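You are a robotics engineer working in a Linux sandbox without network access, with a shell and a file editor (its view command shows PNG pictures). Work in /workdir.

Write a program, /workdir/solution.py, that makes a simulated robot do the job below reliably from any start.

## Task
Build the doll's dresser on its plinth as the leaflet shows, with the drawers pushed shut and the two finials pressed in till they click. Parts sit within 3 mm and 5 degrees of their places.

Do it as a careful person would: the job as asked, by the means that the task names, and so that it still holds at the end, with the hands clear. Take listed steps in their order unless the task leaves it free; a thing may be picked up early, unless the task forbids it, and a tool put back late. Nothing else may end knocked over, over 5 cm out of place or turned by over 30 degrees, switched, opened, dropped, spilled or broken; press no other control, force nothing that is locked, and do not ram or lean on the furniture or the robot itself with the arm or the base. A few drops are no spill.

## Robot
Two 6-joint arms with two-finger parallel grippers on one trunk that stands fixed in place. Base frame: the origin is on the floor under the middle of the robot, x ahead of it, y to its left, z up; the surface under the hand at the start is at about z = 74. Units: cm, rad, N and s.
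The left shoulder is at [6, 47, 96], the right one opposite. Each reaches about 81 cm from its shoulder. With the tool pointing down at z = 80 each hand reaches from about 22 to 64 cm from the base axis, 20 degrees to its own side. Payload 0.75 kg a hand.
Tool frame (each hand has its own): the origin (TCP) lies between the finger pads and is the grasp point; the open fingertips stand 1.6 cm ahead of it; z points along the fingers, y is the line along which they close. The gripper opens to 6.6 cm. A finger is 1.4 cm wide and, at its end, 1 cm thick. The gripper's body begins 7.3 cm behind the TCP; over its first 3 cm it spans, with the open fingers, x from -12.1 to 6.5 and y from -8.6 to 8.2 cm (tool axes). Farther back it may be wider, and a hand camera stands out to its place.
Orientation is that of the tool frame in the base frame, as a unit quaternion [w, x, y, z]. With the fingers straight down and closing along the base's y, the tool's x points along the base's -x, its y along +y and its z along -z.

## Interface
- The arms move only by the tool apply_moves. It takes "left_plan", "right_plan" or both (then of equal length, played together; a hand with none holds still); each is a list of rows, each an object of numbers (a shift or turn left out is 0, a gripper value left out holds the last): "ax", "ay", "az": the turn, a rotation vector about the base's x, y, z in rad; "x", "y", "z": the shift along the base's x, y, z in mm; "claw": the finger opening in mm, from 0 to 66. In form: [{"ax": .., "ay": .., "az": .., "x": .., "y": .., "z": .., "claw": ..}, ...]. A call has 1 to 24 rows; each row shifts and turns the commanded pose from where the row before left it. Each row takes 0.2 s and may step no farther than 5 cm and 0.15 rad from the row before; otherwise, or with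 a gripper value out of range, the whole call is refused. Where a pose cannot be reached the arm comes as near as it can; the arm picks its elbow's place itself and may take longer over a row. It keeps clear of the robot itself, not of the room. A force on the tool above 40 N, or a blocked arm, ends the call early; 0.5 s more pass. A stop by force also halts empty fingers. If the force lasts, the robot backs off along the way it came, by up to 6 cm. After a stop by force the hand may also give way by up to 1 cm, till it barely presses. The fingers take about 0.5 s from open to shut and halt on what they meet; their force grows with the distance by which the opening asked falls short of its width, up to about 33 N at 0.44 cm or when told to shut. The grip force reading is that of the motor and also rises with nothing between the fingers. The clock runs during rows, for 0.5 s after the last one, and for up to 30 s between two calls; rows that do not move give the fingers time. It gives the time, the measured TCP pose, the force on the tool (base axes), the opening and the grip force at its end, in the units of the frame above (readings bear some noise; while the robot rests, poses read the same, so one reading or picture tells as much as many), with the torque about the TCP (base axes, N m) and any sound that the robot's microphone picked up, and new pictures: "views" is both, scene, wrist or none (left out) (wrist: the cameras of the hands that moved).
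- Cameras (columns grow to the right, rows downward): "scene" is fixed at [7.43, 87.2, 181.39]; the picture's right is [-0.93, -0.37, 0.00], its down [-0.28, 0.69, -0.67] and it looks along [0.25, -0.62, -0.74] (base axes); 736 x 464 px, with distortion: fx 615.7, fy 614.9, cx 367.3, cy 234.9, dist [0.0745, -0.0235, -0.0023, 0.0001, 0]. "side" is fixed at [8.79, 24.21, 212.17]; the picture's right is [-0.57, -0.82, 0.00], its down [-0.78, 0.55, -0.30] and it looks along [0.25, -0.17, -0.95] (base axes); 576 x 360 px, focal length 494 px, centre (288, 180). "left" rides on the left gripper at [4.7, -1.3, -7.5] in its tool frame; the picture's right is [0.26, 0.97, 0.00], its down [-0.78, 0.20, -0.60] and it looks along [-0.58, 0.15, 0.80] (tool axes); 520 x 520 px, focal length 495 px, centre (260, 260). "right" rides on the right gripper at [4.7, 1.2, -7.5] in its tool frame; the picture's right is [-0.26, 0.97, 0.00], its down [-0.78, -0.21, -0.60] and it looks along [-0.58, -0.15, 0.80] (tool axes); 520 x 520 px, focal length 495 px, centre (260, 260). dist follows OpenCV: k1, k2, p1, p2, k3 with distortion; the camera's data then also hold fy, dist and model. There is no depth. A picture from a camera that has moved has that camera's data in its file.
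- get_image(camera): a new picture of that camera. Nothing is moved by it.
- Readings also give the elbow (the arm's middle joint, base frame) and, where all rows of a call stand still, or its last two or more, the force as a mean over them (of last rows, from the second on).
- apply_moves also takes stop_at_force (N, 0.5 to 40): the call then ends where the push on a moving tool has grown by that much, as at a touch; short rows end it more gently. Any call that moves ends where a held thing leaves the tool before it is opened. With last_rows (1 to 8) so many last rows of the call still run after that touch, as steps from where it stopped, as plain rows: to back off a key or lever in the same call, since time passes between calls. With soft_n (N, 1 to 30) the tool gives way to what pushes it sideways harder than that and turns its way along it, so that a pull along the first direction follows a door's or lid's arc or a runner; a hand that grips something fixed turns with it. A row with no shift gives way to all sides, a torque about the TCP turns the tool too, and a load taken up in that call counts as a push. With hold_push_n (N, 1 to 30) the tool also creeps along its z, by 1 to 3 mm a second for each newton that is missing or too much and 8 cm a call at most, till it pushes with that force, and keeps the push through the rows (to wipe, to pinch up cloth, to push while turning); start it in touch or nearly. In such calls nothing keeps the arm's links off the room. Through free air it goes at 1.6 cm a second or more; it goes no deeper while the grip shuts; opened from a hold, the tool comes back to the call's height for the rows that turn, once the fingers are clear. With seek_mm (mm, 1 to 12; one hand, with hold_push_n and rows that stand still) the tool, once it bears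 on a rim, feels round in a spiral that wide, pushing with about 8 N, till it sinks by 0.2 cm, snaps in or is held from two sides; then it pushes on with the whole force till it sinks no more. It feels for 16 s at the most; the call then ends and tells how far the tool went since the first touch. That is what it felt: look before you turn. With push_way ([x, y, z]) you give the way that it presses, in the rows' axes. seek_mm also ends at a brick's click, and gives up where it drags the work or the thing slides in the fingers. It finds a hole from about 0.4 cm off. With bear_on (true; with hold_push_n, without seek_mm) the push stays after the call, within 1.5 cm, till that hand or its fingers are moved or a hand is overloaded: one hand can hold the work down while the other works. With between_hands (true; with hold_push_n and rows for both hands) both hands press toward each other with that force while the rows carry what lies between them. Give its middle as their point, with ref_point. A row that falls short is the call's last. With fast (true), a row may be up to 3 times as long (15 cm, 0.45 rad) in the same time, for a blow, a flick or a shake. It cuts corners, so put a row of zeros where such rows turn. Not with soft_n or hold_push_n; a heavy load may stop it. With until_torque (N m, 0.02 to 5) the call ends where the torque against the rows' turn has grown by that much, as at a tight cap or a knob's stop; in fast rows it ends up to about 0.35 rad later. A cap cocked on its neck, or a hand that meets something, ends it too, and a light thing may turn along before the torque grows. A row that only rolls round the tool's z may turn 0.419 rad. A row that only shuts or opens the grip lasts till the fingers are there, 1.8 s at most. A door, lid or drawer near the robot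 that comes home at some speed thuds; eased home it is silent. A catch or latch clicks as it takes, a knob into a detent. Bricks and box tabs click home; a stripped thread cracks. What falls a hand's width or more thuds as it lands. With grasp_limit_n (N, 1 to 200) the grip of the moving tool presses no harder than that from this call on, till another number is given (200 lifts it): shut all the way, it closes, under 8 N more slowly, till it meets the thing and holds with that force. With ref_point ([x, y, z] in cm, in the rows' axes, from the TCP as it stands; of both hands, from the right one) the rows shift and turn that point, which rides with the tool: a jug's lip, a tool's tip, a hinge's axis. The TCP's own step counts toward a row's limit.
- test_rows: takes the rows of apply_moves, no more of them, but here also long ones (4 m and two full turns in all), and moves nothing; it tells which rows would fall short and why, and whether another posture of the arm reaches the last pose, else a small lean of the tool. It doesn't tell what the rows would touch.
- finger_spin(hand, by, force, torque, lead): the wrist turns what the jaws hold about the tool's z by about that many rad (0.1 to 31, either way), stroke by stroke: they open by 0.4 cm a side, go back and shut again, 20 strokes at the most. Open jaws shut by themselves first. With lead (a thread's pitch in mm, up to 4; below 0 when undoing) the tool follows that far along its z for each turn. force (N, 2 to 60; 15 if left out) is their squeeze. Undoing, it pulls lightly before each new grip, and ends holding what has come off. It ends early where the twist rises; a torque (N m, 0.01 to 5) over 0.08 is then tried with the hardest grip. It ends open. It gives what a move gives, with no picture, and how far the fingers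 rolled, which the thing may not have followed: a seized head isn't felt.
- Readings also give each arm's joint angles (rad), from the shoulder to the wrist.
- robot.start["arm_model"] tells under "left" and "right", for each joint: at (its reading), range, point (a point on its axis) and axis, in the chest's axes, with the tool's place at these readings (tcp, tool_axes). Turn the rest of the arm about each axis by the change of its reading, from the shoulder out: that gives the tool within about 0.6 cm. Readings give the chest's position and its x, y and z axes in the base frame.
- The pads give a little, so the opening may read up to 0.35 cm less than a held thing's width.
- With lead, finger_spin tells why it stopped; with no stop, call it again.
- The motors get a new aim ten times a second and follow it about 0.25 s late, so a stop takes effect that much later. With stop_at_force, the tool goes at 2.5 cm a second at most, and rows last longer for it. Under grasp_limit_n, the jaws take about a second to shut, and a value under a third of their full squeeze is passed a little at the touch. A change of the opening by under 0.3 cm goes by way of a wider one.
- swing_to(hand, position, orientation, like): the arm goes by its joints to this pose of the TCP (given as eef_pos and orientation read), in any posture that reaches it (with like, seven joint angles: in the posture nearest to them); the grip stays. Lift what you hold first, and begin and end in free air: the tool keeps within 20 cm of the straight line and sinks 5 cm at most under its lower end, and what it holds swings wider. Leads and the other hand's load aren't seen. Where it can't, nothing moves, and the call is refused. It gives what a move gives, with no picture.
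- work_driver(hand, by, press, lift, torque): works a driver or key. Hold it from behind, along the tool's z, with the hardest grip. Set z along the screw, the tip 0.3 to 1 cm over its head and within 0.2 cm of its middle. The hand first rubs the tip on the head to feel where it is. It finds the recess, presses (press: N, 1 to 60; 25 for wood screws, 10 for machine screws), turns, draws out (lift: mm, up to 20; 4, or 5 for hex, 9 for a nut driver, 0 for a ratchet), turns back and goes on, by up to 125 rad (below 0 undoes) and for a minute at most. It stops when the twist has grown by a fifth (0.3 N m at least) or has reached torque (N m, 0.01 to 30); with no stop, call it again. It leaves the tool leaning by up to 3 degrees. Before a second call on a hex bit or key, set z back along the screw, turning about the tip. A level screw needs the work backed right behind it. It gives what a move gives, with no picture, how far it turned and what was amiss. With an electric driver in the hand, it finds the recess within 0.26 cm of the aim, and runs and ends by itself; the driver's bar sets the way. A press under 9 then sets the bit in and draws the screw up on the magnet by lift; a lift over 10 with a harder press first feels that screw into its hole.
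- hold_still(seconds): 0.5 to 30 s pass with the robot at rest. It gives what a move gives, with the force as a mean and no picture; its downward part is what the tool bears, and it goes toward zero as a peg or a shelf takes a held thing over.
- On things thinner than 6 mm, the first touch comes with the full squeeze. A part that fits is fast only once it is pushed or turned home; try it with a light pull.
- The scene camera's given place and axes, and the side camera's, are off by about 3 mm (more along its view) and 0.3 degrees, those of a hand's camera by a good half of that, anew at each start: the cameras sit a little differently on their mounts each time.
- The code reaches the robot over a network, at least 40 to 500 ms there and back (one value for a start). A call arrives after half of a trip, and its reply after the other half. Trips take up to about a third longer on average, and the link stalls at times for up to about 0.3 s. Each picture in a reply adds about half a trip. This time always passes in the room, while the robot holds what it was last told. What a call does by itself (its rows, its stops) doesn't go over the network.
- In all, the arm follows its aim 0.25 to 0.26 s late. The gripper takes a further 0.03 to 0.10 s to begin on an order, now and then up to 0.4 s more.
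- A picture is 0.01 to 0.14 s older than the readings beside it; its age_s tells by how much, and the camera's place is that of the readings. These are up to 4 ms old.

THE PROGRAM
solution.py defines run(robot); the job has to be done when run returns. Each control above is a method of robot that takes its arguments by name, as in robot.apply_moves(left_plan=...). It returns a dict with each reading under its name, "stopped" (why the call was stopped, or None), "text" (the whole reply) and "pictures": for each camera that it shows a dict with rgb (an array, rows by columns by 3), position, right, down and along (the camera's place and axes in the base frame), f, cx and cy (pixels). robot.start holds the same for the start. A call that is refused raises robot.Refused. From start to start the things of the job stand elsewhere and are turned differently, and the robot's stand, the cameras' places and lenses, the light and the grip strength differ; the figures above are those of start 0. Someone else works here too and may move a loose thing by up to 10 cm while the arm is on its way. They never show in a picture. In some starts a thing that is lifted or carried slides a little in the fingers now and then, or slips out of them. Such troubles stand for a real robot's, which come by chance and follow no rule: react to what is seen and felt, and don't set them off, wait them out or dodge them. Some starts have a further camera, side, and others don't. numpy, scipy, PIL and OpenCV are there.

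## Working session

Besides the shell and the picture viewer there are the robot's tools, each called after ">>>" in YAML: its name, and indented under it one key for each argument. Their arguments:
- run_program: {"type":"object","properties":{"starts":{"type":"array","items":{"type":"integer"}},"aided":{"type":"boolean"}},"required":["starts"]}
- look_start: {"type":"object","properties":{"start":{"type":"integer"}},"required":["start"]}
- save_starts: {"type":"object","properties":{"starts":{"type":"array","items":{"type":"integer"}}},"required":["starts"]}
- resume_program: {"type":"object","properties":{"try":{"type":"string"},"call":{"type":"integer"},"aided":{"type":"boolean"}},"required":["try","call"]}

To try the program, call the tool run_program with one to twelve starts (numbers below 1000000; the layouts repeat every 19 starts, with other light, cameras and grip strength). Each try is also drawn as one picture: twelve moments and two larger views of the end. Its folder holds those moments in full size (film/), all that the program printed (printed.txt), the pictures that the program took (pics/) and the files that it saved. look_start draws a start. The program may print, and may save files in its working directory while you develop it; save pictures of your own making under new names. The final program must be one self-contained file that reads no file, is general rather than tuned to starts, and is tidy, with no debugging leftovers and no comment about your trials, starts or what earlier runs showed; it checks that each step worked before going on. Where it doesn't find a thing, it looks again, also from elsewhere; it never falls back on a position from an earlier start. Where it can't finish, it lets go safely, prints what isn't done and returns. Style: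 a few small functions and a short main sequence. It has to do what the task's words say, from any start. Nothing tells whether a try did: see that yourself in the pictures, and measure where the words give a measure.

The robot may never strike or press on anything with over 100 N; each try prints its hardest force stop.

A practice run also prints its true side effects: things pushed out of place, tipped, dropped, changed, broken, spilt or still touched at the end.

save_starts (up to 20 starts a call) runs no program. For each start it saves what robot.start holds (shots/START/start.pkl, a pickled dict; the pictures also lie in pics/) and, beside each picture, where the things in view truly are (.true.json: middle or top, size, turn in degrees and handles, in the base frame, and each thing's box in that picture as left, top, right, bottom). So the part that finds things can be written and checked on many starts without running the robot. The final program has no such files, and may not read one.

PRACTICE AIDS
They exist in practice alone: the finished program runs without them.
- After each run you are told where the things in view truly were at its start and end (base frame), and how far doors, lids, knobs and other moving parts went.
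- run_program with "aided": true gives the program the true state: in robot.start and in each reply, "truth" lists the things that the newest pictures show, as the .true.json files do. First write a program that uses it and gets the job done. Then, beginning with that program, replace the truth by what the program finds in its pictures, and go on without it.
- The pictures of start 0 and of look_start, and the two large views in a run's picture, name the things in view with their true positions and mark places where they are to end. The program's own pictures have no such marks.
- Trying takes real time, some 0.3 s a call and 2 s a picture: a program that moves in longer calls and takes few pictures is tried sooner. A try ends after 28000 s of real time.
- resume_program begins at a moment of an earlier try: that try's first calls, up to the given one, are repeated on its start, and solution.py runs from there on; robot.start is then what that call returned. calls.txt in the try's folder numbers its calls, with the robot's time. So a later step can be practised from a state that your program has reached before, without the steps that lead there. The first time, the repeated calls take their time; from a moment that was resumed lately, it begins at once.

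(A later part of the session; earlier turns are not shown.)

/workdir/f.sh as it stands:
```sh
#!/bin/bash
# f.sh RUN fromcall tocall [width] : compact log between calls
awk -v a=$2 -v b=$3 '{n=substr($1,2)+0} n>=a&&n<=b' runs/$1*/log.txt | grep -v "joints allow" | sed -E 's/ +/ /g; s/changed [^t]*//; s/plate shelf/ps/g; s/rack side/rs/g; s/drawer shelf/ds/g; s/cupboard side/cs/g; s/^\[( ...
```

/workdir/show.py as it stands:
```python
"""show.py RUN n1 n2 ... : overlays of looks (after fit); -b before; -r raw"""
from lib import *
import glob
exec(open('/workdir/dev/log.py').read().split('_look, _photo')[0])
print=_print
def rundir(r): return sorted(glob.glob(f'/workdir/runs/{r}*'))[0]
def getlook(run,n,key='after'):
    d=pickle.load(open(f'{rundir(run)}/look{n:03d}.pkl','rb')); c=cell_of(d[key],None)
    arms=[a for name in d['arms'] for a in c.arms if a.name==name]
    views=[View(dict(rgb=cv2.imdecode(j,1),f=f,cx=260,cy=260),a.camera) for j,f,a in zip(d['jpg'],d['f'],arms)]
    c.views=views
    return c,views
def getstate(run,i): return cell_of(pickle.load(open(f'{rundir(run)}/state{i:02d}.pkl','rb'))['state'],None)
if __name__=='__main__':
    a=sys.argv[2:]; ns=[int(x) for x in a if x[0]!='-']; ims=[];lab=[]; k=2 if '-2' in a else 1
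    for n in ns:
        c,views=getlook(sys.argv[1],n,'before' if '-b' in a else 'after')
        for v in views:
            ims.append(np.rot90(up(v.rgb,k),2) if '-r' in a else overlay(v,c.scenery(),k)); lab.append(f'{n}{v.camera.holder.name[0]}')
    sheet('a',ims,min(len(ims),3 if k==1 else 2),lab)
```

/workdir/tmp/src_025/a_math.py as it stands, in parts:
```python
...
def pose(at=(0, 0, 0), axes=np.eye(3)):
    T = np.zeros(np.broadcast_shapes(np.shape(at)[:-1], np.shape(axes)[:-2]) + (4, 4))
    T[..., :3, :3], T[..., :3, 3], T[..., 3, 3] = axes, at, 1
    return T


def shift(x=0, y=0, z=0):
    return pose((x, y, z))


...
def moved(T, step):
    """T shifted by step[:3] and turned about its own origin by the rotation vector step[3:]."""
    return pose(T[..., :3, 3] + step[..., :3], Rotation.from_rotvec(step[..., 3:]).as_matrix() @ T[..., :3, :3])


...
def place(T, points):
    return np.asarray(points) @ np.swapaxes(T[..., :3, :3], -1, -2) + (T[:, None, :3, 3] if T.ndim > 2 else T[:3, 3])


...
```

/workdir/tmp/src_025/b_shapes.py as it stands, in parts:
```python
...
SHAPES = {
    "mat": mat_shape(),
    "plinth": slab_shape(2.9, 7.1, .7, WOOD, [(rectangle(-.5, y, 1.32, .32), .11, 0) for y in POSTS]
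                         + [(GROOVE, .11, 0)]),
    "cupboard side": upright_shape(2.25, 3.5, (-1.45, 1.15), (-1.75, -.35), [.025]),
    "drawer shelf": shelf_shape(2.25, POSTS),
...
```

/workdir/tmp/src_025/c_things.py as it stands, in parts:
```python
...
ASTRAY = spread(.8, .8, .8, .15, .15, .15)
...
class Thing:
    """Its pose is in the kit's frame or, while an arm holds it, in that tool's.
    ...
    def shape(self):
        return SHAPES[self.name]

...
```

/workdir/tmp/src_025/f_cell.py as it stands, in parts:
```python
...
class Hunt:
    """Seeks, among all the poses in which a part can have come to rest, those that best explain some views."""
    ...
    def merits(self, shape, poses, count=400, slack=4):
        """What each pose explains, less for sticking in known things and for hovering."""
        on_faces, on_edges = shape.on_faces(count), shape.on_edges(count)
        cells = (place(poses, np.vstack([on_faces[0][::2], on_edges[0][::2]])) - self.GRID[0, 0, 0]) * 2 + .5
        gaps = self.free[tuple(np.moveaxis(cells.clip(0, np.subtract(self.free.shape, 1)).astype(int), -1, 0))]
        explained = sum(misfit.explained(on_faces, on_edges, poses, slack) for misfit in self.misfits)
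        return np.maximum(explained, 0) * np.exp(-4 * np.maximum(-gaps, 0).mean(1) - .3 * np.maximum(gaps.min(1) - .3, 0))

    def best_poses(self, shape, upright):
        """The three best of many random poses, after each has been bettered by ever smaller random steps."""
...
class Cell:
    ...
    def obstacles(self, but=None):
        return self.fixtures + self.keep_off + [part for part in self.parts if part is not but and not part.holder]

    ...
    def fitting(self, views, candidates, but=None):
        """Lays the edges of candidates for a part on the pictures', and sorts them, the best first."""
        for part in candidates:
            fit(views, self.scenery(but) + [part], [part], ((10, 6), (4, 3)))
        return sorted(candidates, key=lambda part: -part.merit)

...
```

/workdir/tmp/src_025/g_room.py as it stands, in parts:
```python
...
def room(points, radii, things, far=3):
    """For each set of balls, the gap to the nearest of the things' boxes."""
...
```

```bash
cd /workdir; export OMP_NUM_THREADS=1 OPENBLAS_NUM_THREADS=1; ./f.sh 025_start117 404 427 200 | grep -v " move "; ./f.sh 025_start122 268 322 200 | grep -v " move " | tail -22; cat tmp/ml.py
```

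```text
404 look67 l -0.2 -0.1 +0.4|+0.0 +0.0 +0.0 r +0.2 -0.0 +0.2|+0.0 +0.1 -0.0 all 906/990
404 ps 205/220 togo 0.02 off -0.5 -0.1 -0.2|+0.2 +0.4 +0.0 T -0.5 +0.1 -0.3 yaw 0 tilt 0
404 mate cs [-0.35 -6.2 4.9 ] 15/23 off -0.5 -1.9 -0.1|+0.8 +0.2 +0.1 T -0.0 +1.9 +0.1 yaw 0 tilt 0
404 === STEP 7 cornice
404 take cornice at [-11. -18.2 1.3] left w3.7 at [0. 0. 0.] z[ 0. -0.5 -0.87] cam[ 0. -0.9 0.5]
410 look68 l +0.9 +2.8 -2.5|+0.4 +0.2 +0.5 all 294/308
410 cornice 234/249 at [-10.94 -18.22 1.3 ] [-0.1 -0. -0.1] T +0.4 +0.2 -0.0 yaw 0 tilt 0
414 fit_in cornice to [ 0.8 0. 17.9]
416 DROP cornice [0.99 1.41 7.71]
418 MISHAP in travel the left arm stopped: injected drop
422 MISHAP in fit_in the cornice has slipped out of the fingers
422 PRINT Trying again: the cornice has slipped out of the fingers.
422 recover 
422 view_closely [ 0.9 0. 14.6] 0
427 look69 l +1.5 +0.2 -0.6|-0.1 +0.5 -0.0 r +0.2 +0.7 +2.0|+0.2 +0.0 +0.1 all 1283/1479
427 search ['cornice'] -> ['cornice [-0.39 -0.24 11.65] [-146. -10. 100.] T -96.1 -163.6 -103.5 yaw 0 tilt 0'] clues []
427 shove cornice at [-0.39 -0.24 11.65]
427 MISHAP in shove the cornice can be neither gripped nor pushed as it lies
427 PRINT Trying again: the cornice can be neither gripped nor pushed as it lies.
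427 recover 
302 search ['finial'] -> [] clues []
302 look_down_on -4 38
304 look58 l +0.4 +0.6 +0.5|+0.0 +0.1 +0.1 all 245/252
304 search ['finial'] -> [] clues []
304 look_down_on -4 -38
306 look59 r +0.6 -0.4 +1.2|+0.1 -0.2 +0.0 all 220/226
306 search ['finial'] -> [] clues [[9.7, -31.6, 0.7]]
306 PRINT Trying again: no finial is to be seen.
306 recover 
308 view_closely [ 9.7 -31.6 0.7] 0
314 look60 l -0.2 +0.5 -0.6|-0.2 +0.1 +0.0 r +0.4 -0.8 +0.5|+0.1 -0.1 -0.2 all 257/260
314 search ['finial'] -> [] clues []
314 view_closely [ 9.7 -31.6 0.7] 35
318 look61 l -0.0 -0.2 +0.1|-0.0 -0.2 +0.0 r +0.6 +0.9 +0.0|+0.2 -0.1 +0.2 all 275/299
318 search ['finial'] -> [] clues []
318 view_closely [ 9.7 -31.6 0.7] -35
322 look62 l -0.0 +0.3 -0.7|-0.0 +0.1 +0.0 r +0.4 +0.5 -1.0|-0.3 +0.0 +0.2 all 269/271
322 search ['finial'] -> ['finial [ 12.09 -30.19 -1.62] [ 46. -86. -35.] T -112.9 +341.9 +208.2 yaw -41 tilt 0'] clues []
322 shove finial at [ 12.09 -30.19 -1.62]
322 MISHAP in shove the finial can be neither gripped nor pushed as it lies
322 PRINT Trying again: the finial can be neither gripped nor pushed as it lies.
322 recover 
"""ml.py [-r|-2|-b] run:look[l|r] ..."""
import sys,re; sys.path.insert(0,'/workdir')
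from show import *
ims=[];lab=[]; k=2 if '-2' in sys.argv else 1
for a in [x for x in sys.argv[1:] if x[0]!='-']:
    run,n=a.split(':'); which=n.lstrip('0123456789'); n=int(n.rstrip('lr'))
    c,views=getlook(run,n,'before' if '-b' in sys.argv or '-s' in sys.argv else 'after')
    if '-s' in sys.argv: c.study(views)
    for v in views:
        if which and v.camera.holder.name[0]!=which: continue
        ims.append(np.rot90(up(v.rgb,k),2) if '-r' in sys.argv else overlay(v,c.scenery(),k)); lab.append(f'{run[-2:]}:{n}{v.camera.holder.name[0]}')
sheet('a',ims,min(len(ims),3 if k==1 else 2),lab)
```

```bash
cd /workdir; export OMP_NUM_THREADS=1 OPENBLAS_NUM_THREADS=1; ./f.sh 025_start116 316 331 200 | grep -v " move " | tail -12; python3 tmp/ml.py -r 025_start117:69 025_start122:59 025_start122:62r 025_start116:54 
```

```text
323 finial 0/67 at [ -0.58 -26.92 2.14] [ -42.2 -111.5 83.3] T +6.8 -19.8 -14.4 yaw 199 tilt 90
323 search ['finial'] -> [] clues [[-0.6, -26.9, 1.3]]
323 MISHAP in take the finial is not where it was
323 PRINT Trying again: the finial is not where it was.
323 recover 
326 view_closely [ -0.6 -26.9 1.3] 0
331 look54 l +0.1 -0.0 -0.0|-0.5 -0.2 -0.0 r -0.9 -0.3 +0.0|-0.0 -0.0 +0.1 all 650/724
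331 search ['finial'] -> ['finial [ 0.17 -28.9 0.73] [ 82. -54. -60.] T -0.7 -0.0 -0.3 yaw 199 tilt 90'] clues []
331 shove finial at [ 0.17 -28.9 0.73]
331 MISHAP in shove the finial can be neither gripped nor pushed as it lies
331 PRINT Trying again: the finial can be neither gripped nor pushed as it lies.
331 recover 
```

View /workdir/tmp/a.png

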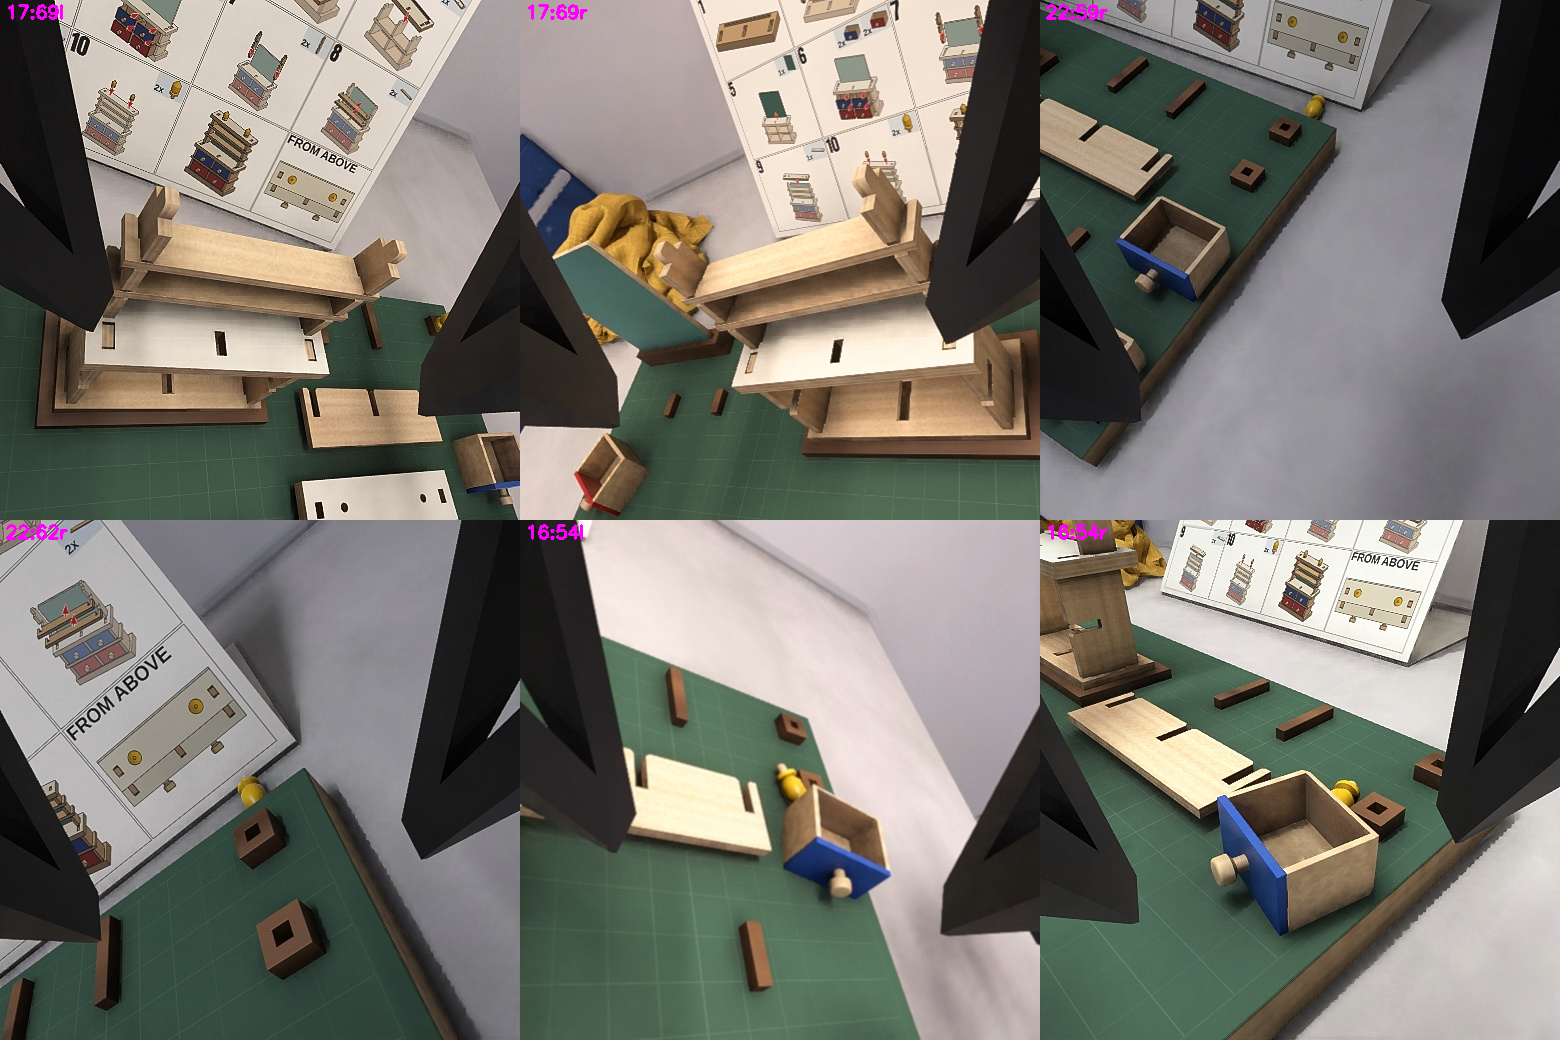

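```bash
cd /workdir; export OMP_NUM_THREADS=1 OPENBLAS_NUM_THREADS=1; cat > tmp/t119.py <<'E'
import sys,time,os,glob; sys.path.insert(0,'/workdir')
from show import *
c,views=getlook('025_start117',69)
print(c.lost,[p.name for p in c.parts])
for k in range(2):
    h=Hunt(c)
    names={'cornice'}
    poses=[('cornice',T@f) for T in h.best_poses(SHAPES['cornice'],False) for f in SHAPES['cornice'].flips]
    for p in c.fitting(c.views,[Thing(n,T,ASTRAY) for n,T in poses]):
        print(p.pose[:3,3].round(1),p.edges_found,p.edges_in_view,p.clearly_seen,h.merits(p.shape,p.pose[None]).round(),room(place(p.where,p.shape.points)[None],0,c.obstacles()).round(2))
    print()
p=Thing('cornice',moved(shift(-.39,-.24,11.65),np.r_[0,0,0,np.radians((-146,-10,100))]),ASTRAY)
c.fitting(c.views,[p]); print(p.pose[:3,3].round(1),p.edges_found,p.edges_in_view,p.clearly_seen,h.merits(p.shape,p.pose[None]).round(),room(place(p.where,p.shape.points)[None],0,c.obstacles()).round(2))
E
python3 tmp/t119.py; cat src/e_vision.py
```

```text
['cornice'] ['plinth', 'drawer shelf', 'worktop', 'back panel', 'cupboard side', 'cupboard side', 'cupboard side', 'rack side', 'finial', 'finial', 'red drawer', 'blue drawer', 'blue drawer', 'red drawer', 'rack side', 'plate shelf', 'plate shelf']
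[ 0.6 -1.1 10.2] 136.4 209.97199999999975 True [0.] [-0.28]
[ 0.6 -1.1 10.2] 136.4 209.97199999999975 True [0.] [-0.28]
[-0.3  2.4 11.5] 108.06400000000001 222.27199999999962 False [470.] [-0.22]
[-0.3  2.4 11.5] 108.06400000000001 222.27199999999976 False [301.] [-0.22]
[-0.2  2.3 11.4] 63.475984534764706 138.52581016990186 False [369.] [-0.16]
[-0.2  2.3 11.4] 63.475984534764734 138.52581016990197 False [421.] [-0.16]
[ 0.3 -0.8 11. ] 46.00553303294418 121.6774632132171 False [59.] [-0.39]
[ 0.3 -0.8 11. ] 46.00553303294416 121.67746321321704 False [171.] [-0.39]
[ 0.9  3.8 11.5] 27.10000000000001 108.69936960039254 False [365.] [-0.23]
[ 0.9  3.8 11.5] 27.10000000000001 108.69936960039254 False [329.] [-0.23]
[ 1.1  3.5 11.3] 24.5 161.43586135853292 False [54.] [-0.32]
[ 1.1  3.5 11.3] 24.5 161.43586135853292 False [151.] [-0.32]

[ 0.1 -2.6 11. ] 119.79200000000003 174.4958553738561 True [586.] [-0.42]
[ 0.1 -2.6 11. ] 119.79200000000002 174.49585537385607 True [439.] [-0.42]
[-0.2  2.2 11.4] 111.18399999999998 226.23999999999972 False [424.] [-0.49]
[-0.2  2.2 11.4] 111.18399999999998 226.23999999999978 False [503.] [-0.49]
[-0.2  1.8 11.5] 87.31599999999989 168.8804717088326 False [364.] [-0.33]
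[-0.2  1.8 11.5] 87.31599999999989 168.8804717088326 False [357.] [-0.33]
[-0.  -3.  11.6] 70.45999999999998 153.1718208022453 False [413.] [-0.29]
[-0.  -3.  11.6] 70.45999999999991 153.17182080224543 False [485.] [-0.29]
[ 0.3  1.8 12. ] 55.87265636526655 174.86773127080704 False [192.] [-0.28]
[ 0.3  1.8 12. ] 55.87265636526659 174.8677312708077 False [167.] [-0.28]
[ 0.3  1.5 11.9] 65.86 271.7199999999999 False [69.] [-0.27]
[ 0.3  1.5 11.9] 65.85999999999999 271.7200000000001 False [173.] [-0.27]

[-0.6 -0.2 11.9] 126.7438933425771 224.683466712885 False [225.] [-0.24]

# ---------------------------------------------------------------- seeing

Drawing = collections.namedtuple("Drawing", "near face colours normals patches owners hidden")
Edges = collections.namedtuple("Edges", "owner point normal tints contrast clarity width worth slack")
Fit = collections.namedtuple("Fit", "doubts edges_in_view edges_found")
HUE_FIRST = np.eye(3) - .6 / 3


def camera_pose(picture):
    axes = Rotation.from_matrix(np.array([picture[k] for k in ("right", "down", "along")]).T)
    return pose(picture["position"], axes.as_matrix())


class View:
    """A picture without distortion, and the camera (a Thing) that took it."""

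    def __init__(self, picture, camera):
        self.rgb, self.camera, self.f = picture["rgb"], camera, picture["f"]
        self.centre = np.array([picture["cx"], picture["cy"]]) - .5
        if "dist" in picture:
            lens = [np.array([(self.f, 0, self.centre[0]), (0, fy, self.centre[1]), (0, 0, 1)])
                    for fy in (picture["fy"], self.f)]
            self.rgb = cv2.undistort(self.rgb, lens[0], np.array(picture["dist"]), None, lens[1])
        self.size = np.array(self.rgb.shape[1::-1])

    def halved(self):
        rgb = cv2.resize(self.rgb, None, fx=.5, fy=.5, interpolation=cv2.INTER_AREA)
        return View(dict(rgb=rgb, f=self.f / 2, **dict(zip(("cx", "cy"), (self.centre + .5) / 2))), self.camera)

    def pixels(self, local):
        return local[..., :2] / local[..., 2:] * self.f + self.centre

    def project(self, points):
        return self.pixels(place(inv(self.camera.where), points))


def before_lens(corners, nearest=1.5):
    if corners[:, 2].min() > nearest:
        return corners
    kept = []
    for a, b in zip(corners, np.roll(corners, -1, 0)):
        kept += [a] if a[2] > nearest else []
        kept += [a + (b - a) * (nearest - a[2]) / (b[2] - a[2])] if (a[2] > nearest) != (b[2] > nearest) else []
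    return np.reshape(kept, (-1, 3))


def draw(view, things):
    """Which face each pixel should show (0: none), its inverse depth, and where the robot is in the way."""
    near, face = np.zeros(view.size[::-1], np.float32), np.zeros(view.size[::-1], np.int32)
    u, v = [((np.arange(n) - c) / view.f).astype(np.float32) for n, c in zip(view.size, view.centre)]
    colours, facing, patches, owners = [np.full((1, 3), np.nan)], [np.zeros((1, 3))], [[0]], [-1]
    for index, thing in enumerate(things):
        shape, M = thing.shape, inv(view.camera.where) @ thing.where
        normals, first = shape.normals @ M[:3, :3].T, len(owners)
        offsets = (normals * place(M, shape.anchors)).sum(1)
        colours.append(shape.colours * (.6 + .4 * shape.normals @ thing.where[2, :3]).clip(.35)[:, None])
        facing.append(normals)
        patches.append(first + shape.patches)
        owners += [index] * len(normals)
        corners = place(M, shape.starts)
        if (corners[:, :2] > corners[:, 2:] * (u[-1], v[-1])).all(0).any() or \
                (corners[:, :2] < corners[:, 2:] * (u[0], v[0])).all(0).any():
            continue
        for i in np.flatnonzero(offsets < -1e-6):
            rings = [view.pixels(r) for r in (before_lens(place(M, r)) for r in shape.rings[i]) if len(r) > 2]
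            if not rings:
                continue
            (x0, y0), (x1, y1) = np.clip([rings[0].min(0), rings[0].max(0) + 2], 0, view.size).astype(int)
            if x1 > x0 and y1 > y0:
                outline = [np.round((r - (x0, y0)) * 16).astype(np.int32) for r in rings]
                inside = cv2.fillPoly(np.zeros((y1 - y0, x1 - x0), np.uint8), outline, 1, shift=4)
                a, b, c = (normals[i] / offsets[i]).astype(np.float32)
                plane = a * u[x0:x1] + (b * v[y0:y1, None] + c)
                front = (inside > 0) & (plane > near[y0:y1, x0:x1])
                near[y0:y1, x0:x1][front], face[y0:y1, x0:x1][front] = plane[front], first + i
    owners = np.array(owners)
    robot = np.array([is_robot(thing) for thing in things] + [False])[owners][face]
    hidden = cv2.dilate(robot.astype(np.uint8), np.ones((11, 11))) > 0
    return Drawing(near, face, np.vstack(colours), np.vstack(facing), np.concatenate(patches), owners, hidden)


def is_robot(thing):
    return thing.holder is not None and thing.doubt is None


def tint(rgb):
    """Colour without brightness, as two numbers."""
    r, g, b = np.moveaxis(np.log(np.float32(rgb) + 12), -1, 0)
    return np.stack([r - g, (r + g) / 2 - b], -1)


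def edge_samples(view, shape, M):
    """Points along the edges of a shape that stands at M before the camera, about 5 pixels apart,
    with the number of the edge that each lies on."""
    ends = [view.pixels(np.maximum(place(M, end), (-np.inf, -np.inf, 5))) for end in (shape.starts, shape.ends)]
    counts = np.clip(norm(ends[1] - ends[0], axis=1) / 5 + .6, 0, 150).astype(int)
    edge = np.repeat(np.arange(len(counts)), counts)
    share = (np.arange(len(edge)) - np.repeat(np.cumsum(counts) - counts, counts) + .5) / counts[edge]
    return shape.starts[edge] + share[:, None] * (shape.ends - shape.starts)[edge], edge


def visible_edges(view, things):
    """Points on the things' edges that the view should show, with the colours on their two sides.
    Inside corners are left out, as shadows blur them."""
    drawing, found = draw(view, things), []
    patch = drawing.patches[drawing.face]
    for index, thing in enumerate(things):
        if is_robot(thing) or thing.name == "table":
            continue
        shape, M = thing.shape, inv(view.camera.where) @ thing.where
        points, edge = edge_samples(view, shape, M)
        local = place(M, points)
        at = view.pixels(np.maximum(local, (-np.inf, -np.inf, 1)))
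        keep = (local[:, 2] > 2) & (at > 5).all(1) & (at < view.size - 6).all(1)
        points, edge, local, at = points[keep], edge[keep], local[keep], at[keep]
        along = unit(shape.ends - shape.starts)[edge] @ M[:3, :3].T
        normal = unit(view.pixels(local + .01 * along) - at)[:, ::-1] * (-1, 1)
        far_in, inner, outer, far_out = [tuple(np.round(at + d * normal).astype(int).T[::-1])
                                         for d in (-2.5, -1.5, 1.5, 2.7)]
        own, beyond = shape.face_of[edge] + np.argmax(drawing.owners == index), drawing.face[outer]
        keep = (patch[inner] == drawing.patches[own]) & (patch[inner] == patch[far_in]) & ~drawing.hidden[inner]
        keep &= (patch[outer] != patch[inner]) & (patch[outer] == patch[far_out])
        keep &= ((drawing.normals[own] * local).sum(1) < 0) & (drawing.near[outer] * (local[:, 2] - .25) < 1)
        parallel = (drawing.normals[own] * drawing.normals[beyond]).sum(1) > .8
        keep &= ~parallel | (drawing.near[outer] * (local[:, 2] + .4) < 1) \
            | (norm(unit(drawing.colours[own]) - unit(drawing.colours[beyond]), axis=1) > .03)
        rays = np.c_[(np.transpose(far_out[::-1]) - view.centre) / view.f, np.ones(len(own))]
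        proud = ((rays - drawing.near[far_out][:, None] * local) * drawing.normals[own]).sum(1)
        keep &= proud < 1e-5 + .1 * parallel * drawing.near[far_out]
        faces = np.c_[drawing.face[far_in], beyond]
        found.append([a[keep] for a in (np.full(len(edge), index), points, at, normal, faces, local[:, 2])])
    owner, points, at, normals, faces, depths = map(np.concatenate, zip(*found))
    across = at[:, None, None] + np.multiply.outer((-1, 1), np.arange(3, 20))[..., None] * normals[:, None, None]
    across = np.clip(np.round(across).astype(int), 0, view.size - 1)
    widths = 3 + np.cumprod(patch[across[..., 1], across[..., 0]] == drawing.patches[faces, None], 2).sum(2).min(1)
    rays = unit(np.c_[(at - view.centre) / view.f, np.ones(len(at))])
    glancing = (drawing.normals[faces] * rays[:, None]).sum(2, keepdims=True) > -.15
    sides = np.where(glancing, np.nan, drawing.colours[faces])
    cast = (tint(view.rgb[::4, ::4]) - tint(drawing.colours)[drawing.face[::4, ::4]])[~drawing.hidden[::4, ::4]]
    tints = tint(sides) + np.nanmedian(np.vstack([cast, (0, 0)]), axis=0).clip(-.15, .15)
    contrast = np.nan_to_num(np.log((sides[:, 1] + 12) / (sides[:, 0] + 12))) @ HUE_FIRST
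    hued = norm(tints[:, 0] - tints[:, 1], axis=1) > .2
    clarity = np.where(hued, 1, np.clip(2 * norm(contrast, axis=1), .12, .6))
    worth = np.where(hued, 1, np.where(drawing.owners[faces[:, 1]] == owner, .8 * clarity, .7))
    slack = 1.1 + .02 * view.f / depths
    return Edges(owner, points, normals, tints, contrast, clarity, np.where(hued, np.inf, widths), worth, slack)


def edge_points(things, edges):
    poses = np.array([thing.where for thing in things])[edges.owner]
    return (poses[:, :3, :3] @ edges.point[..., None])[..., 0] + poses[:, :3, 3]


def match(view, things, edges, radius):
    """For each edge point the best fitting edge of the picture within radius pixels, and its strength."""
    if not len(edges.owner):
        return np.zeros((0, 2)), np.zeros(0)
    at, steps = view.project(edge_points(things, edges)), np.arange(-radius - 2.5, radius + 2.51, .5)
    grid = np.float32(at[:, None] + steps[:, None] * edges.normal[:, None])
    smooth = cv2.GaussianBlur(np.float32(view.rgb), (0, 0), max(.7, radius / 10))
    colours = cv2.remap(smooth, grid, None, cv2.INTER_LINEAR, borderMode=cv2.BORDER_REPLICATE)
    change = (colours[:, 2:] - colours[:, :-2])[:, 3:-3]
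    likeness = (unit(change / (colours[:, 4:-4] + 12) @ HUE_FIRST) * unit(edges.contrast)[:, None]).sum(2)
    tints, lit, clarity = tint(colours), np.clip((colours.mean(2) - 15) / 30, 0, 1), edges.clarity[:, None]
    likeness += (likeness > 0) * (1 - likeness) * .6 * (1 - np.minimum(lit[:, :-8], lit[:, 8:]))
    strength = norm(change, axis=2) * (clarity * np.maximum(likeness, 0) ** 2 + .3 * (1 - clarity))
    leeway = .07 + .2 * np.square(edges.tints).sum(2)
    off_colour = sum(lit[side] * np.nan_to_num(np.square(tints[side] - edges.tints[:, [k]]).sum(2) / leeway[:, [k]])
                     for k, side in enumerate((np.s_[:, :-10], np.s_[:, 10:])))
    before, here, after, offsets = strength[:, :-2], strength[:, 1:-1], strength[:, 2:], steps[5:-5]
    trust = np.maximum(np.exp(-off_colour), .1) * np.clip((here - 2) / 20, 0, 1.5)
    merit = ((here >= before) & (here > after)) * trust * np.exp(-(offsets / radius) ** 2)
    best = np.arange(len(at)), merit.argmax(1)
    between = .25 * (before - after)[best] / np.minimum((before + after - 2 * here)[best], -1e-6)
    offset = offsets[best[1]] + np.clip(between, -.5, .5)
    return at + offset[:, None] * edges.normal, (merit[best] > 0) * (edges.width >= radius) * np.minimum(trust[best], 1)


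def misses_and_slopes(view, things, edges, targets, free):
    """How far in pixels each edge point lies off its match, and how that changes with each free number."""
    points, C = edge_points(things, edges), view.camera.where
    local = place(inv(C), points)
    miss = ((targets - view.pixels(local)) * edges.normal).sum(1)
    slope = np.c_[edges.normal, -(edges.normal * local[:, :2]).sum(1) / local[:, 2]] * view.f / local[:, 2:] @ C[:3, :3].T
    columns = []
    for body in free:
        carries = np.array([body in (thing, thing.holder) for thing in things], float)[edges.owner]
        carries -= body in (view.camera, view.camera.holder)
        columns.append(carries[:, None] * np.c_[slope, np.cross(points - body.where[:3, 3], slope)] @ body.twists())
    return miss, np.hstack(columns)


def fit(views, things, free, rounds=((14, 9), (6, 4), (3,)), together=0):
    """Moves the free arms, cameras and things, within their doubts and along a step that they may take together,
    till their edges lie on the pictures'. Gives the doubts that remain and counts the edges that took part."""
    prior = inv(block_diag(*[body.doubt for body in free]) + np.outer(together, together))
    cuts = np.cumsum([len(body.doubt) for body in free])
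    for radii in rounds:
        outlines = [visible_edges(view, things) for view in views]
        for radius in radii:
            matches = [match(view, things, edges, radius) for view, edges in zip(views, outlines)]
            for _ in range(3):
                weight, pull = prior.copy(), -prior @ np.concatenate([body.from_home() for body in free])
                tally = np.zeros((2, len(things)))
                for view, edges, (targets, strength) in zip(views, outlines, matches):
                    miss, slopes = misses_and_slopes(view, things, edges, targets, free)
                    weighted = slopes.T * (strength / (1 + (miss / (radius / 5)) ** 2) / max(2, radius / 3) ** 2)
                    weight, pull = weight + weighted @ slopes, pull + weighted @ miss
                    hits, worth = (abs(miss) < edges.slack) & (strength > .05), edges.worth * slopes.any(1)
                    tally += [np.bincount(edges.owner, worth * counted, len(things)) for counted in (1, hits)]
                for body, step in zip(free, np.split(np.linalg.solve(weight, pull), cuts)):
                    body.nudge(step)
    for thing, counts in zip(things, tally.T):
        if thing in free:
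            thing.edges_in_view, thing.edges_found = counts
    doubts, spans = inv(weight), np.split(np.arange(len(weight)), cuts[:-1])
    return Fit([doubts[np.ix_(span, span)] for span in spans], *tally.sum(1))


def rough_aim(view, things, body):
    """The step of body, which carries the camera, that best lays a blurred drawing on the picture."""
    def detail(rgb):
        small = np.log(cv2.resize(rgb.astype(np.float32), None, fx=.5, fy=.5, interpolation=cv2.INTER_AREA) + 20)
        return cv2.GaussianBlur(small, (0, 0), .8) - cv2.GaussianBlur(small, (0, 0), 4)

    half, C = view.halved(), view.camera.where
    drawing = draw(half, things)
    riding = np.array([thing.holder is body for thing in things] + [False])[drawing.owners][drawing.face]
    usable = cv2.erode(np.uint8(~(drawing.hidden | riding))[::2, ::2], np.ones((5, 5)))[..., None]
    expected = detail(np.nan_to_num(drawing.colours, nan=150)[drawing.face]) * usable
    actual = cv2.copyMakeBorder(detail(half.rgb) * usable, *[20] * 4, cv2.BORDER_CONSTANT)
    twists, ahead = body.twists(), C[:3, 3] + 30 * C[:3, 2] - body.where[:3, 3]
    slide = C[:3, :2].T @ (twists[:3] + np.cross(twists[3:].T, ahead).T) * -view.f / 4 / 30
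    slopes = np.vstack([slide, np.degrees(C[:3, 2] @ twists[3:])])
    doubt = slopes @ body.doubt @ slopes.T + np.eye(3) * .3
    rolls = np.linspace(-2.4, 2.4, 9) * np.sqrt(doubt[2, 2])
    changes = np.array([(x, y, roll) for roll in rolls for y in range(-20, 21) for x in range(-20, 21)])
    rolled = [cv2.warpAffine(expected, cv2.getRotationMatrix2D(tuple(half.centre / 2), roll, 1), expected.shape[1::-1])
              for roll in rolls]
    merit = np.ravel([cv2.matchTemplate(actual, drawn, cv2.TM_CCORR) for drawn in rolled])
    merit *= np.exp(-(changes @ inv(doubt) * changes).sum(1) / 80)
    return body.doubt @ slopes.T @ inv(doubt) @ changes[merit.argmax()]
```

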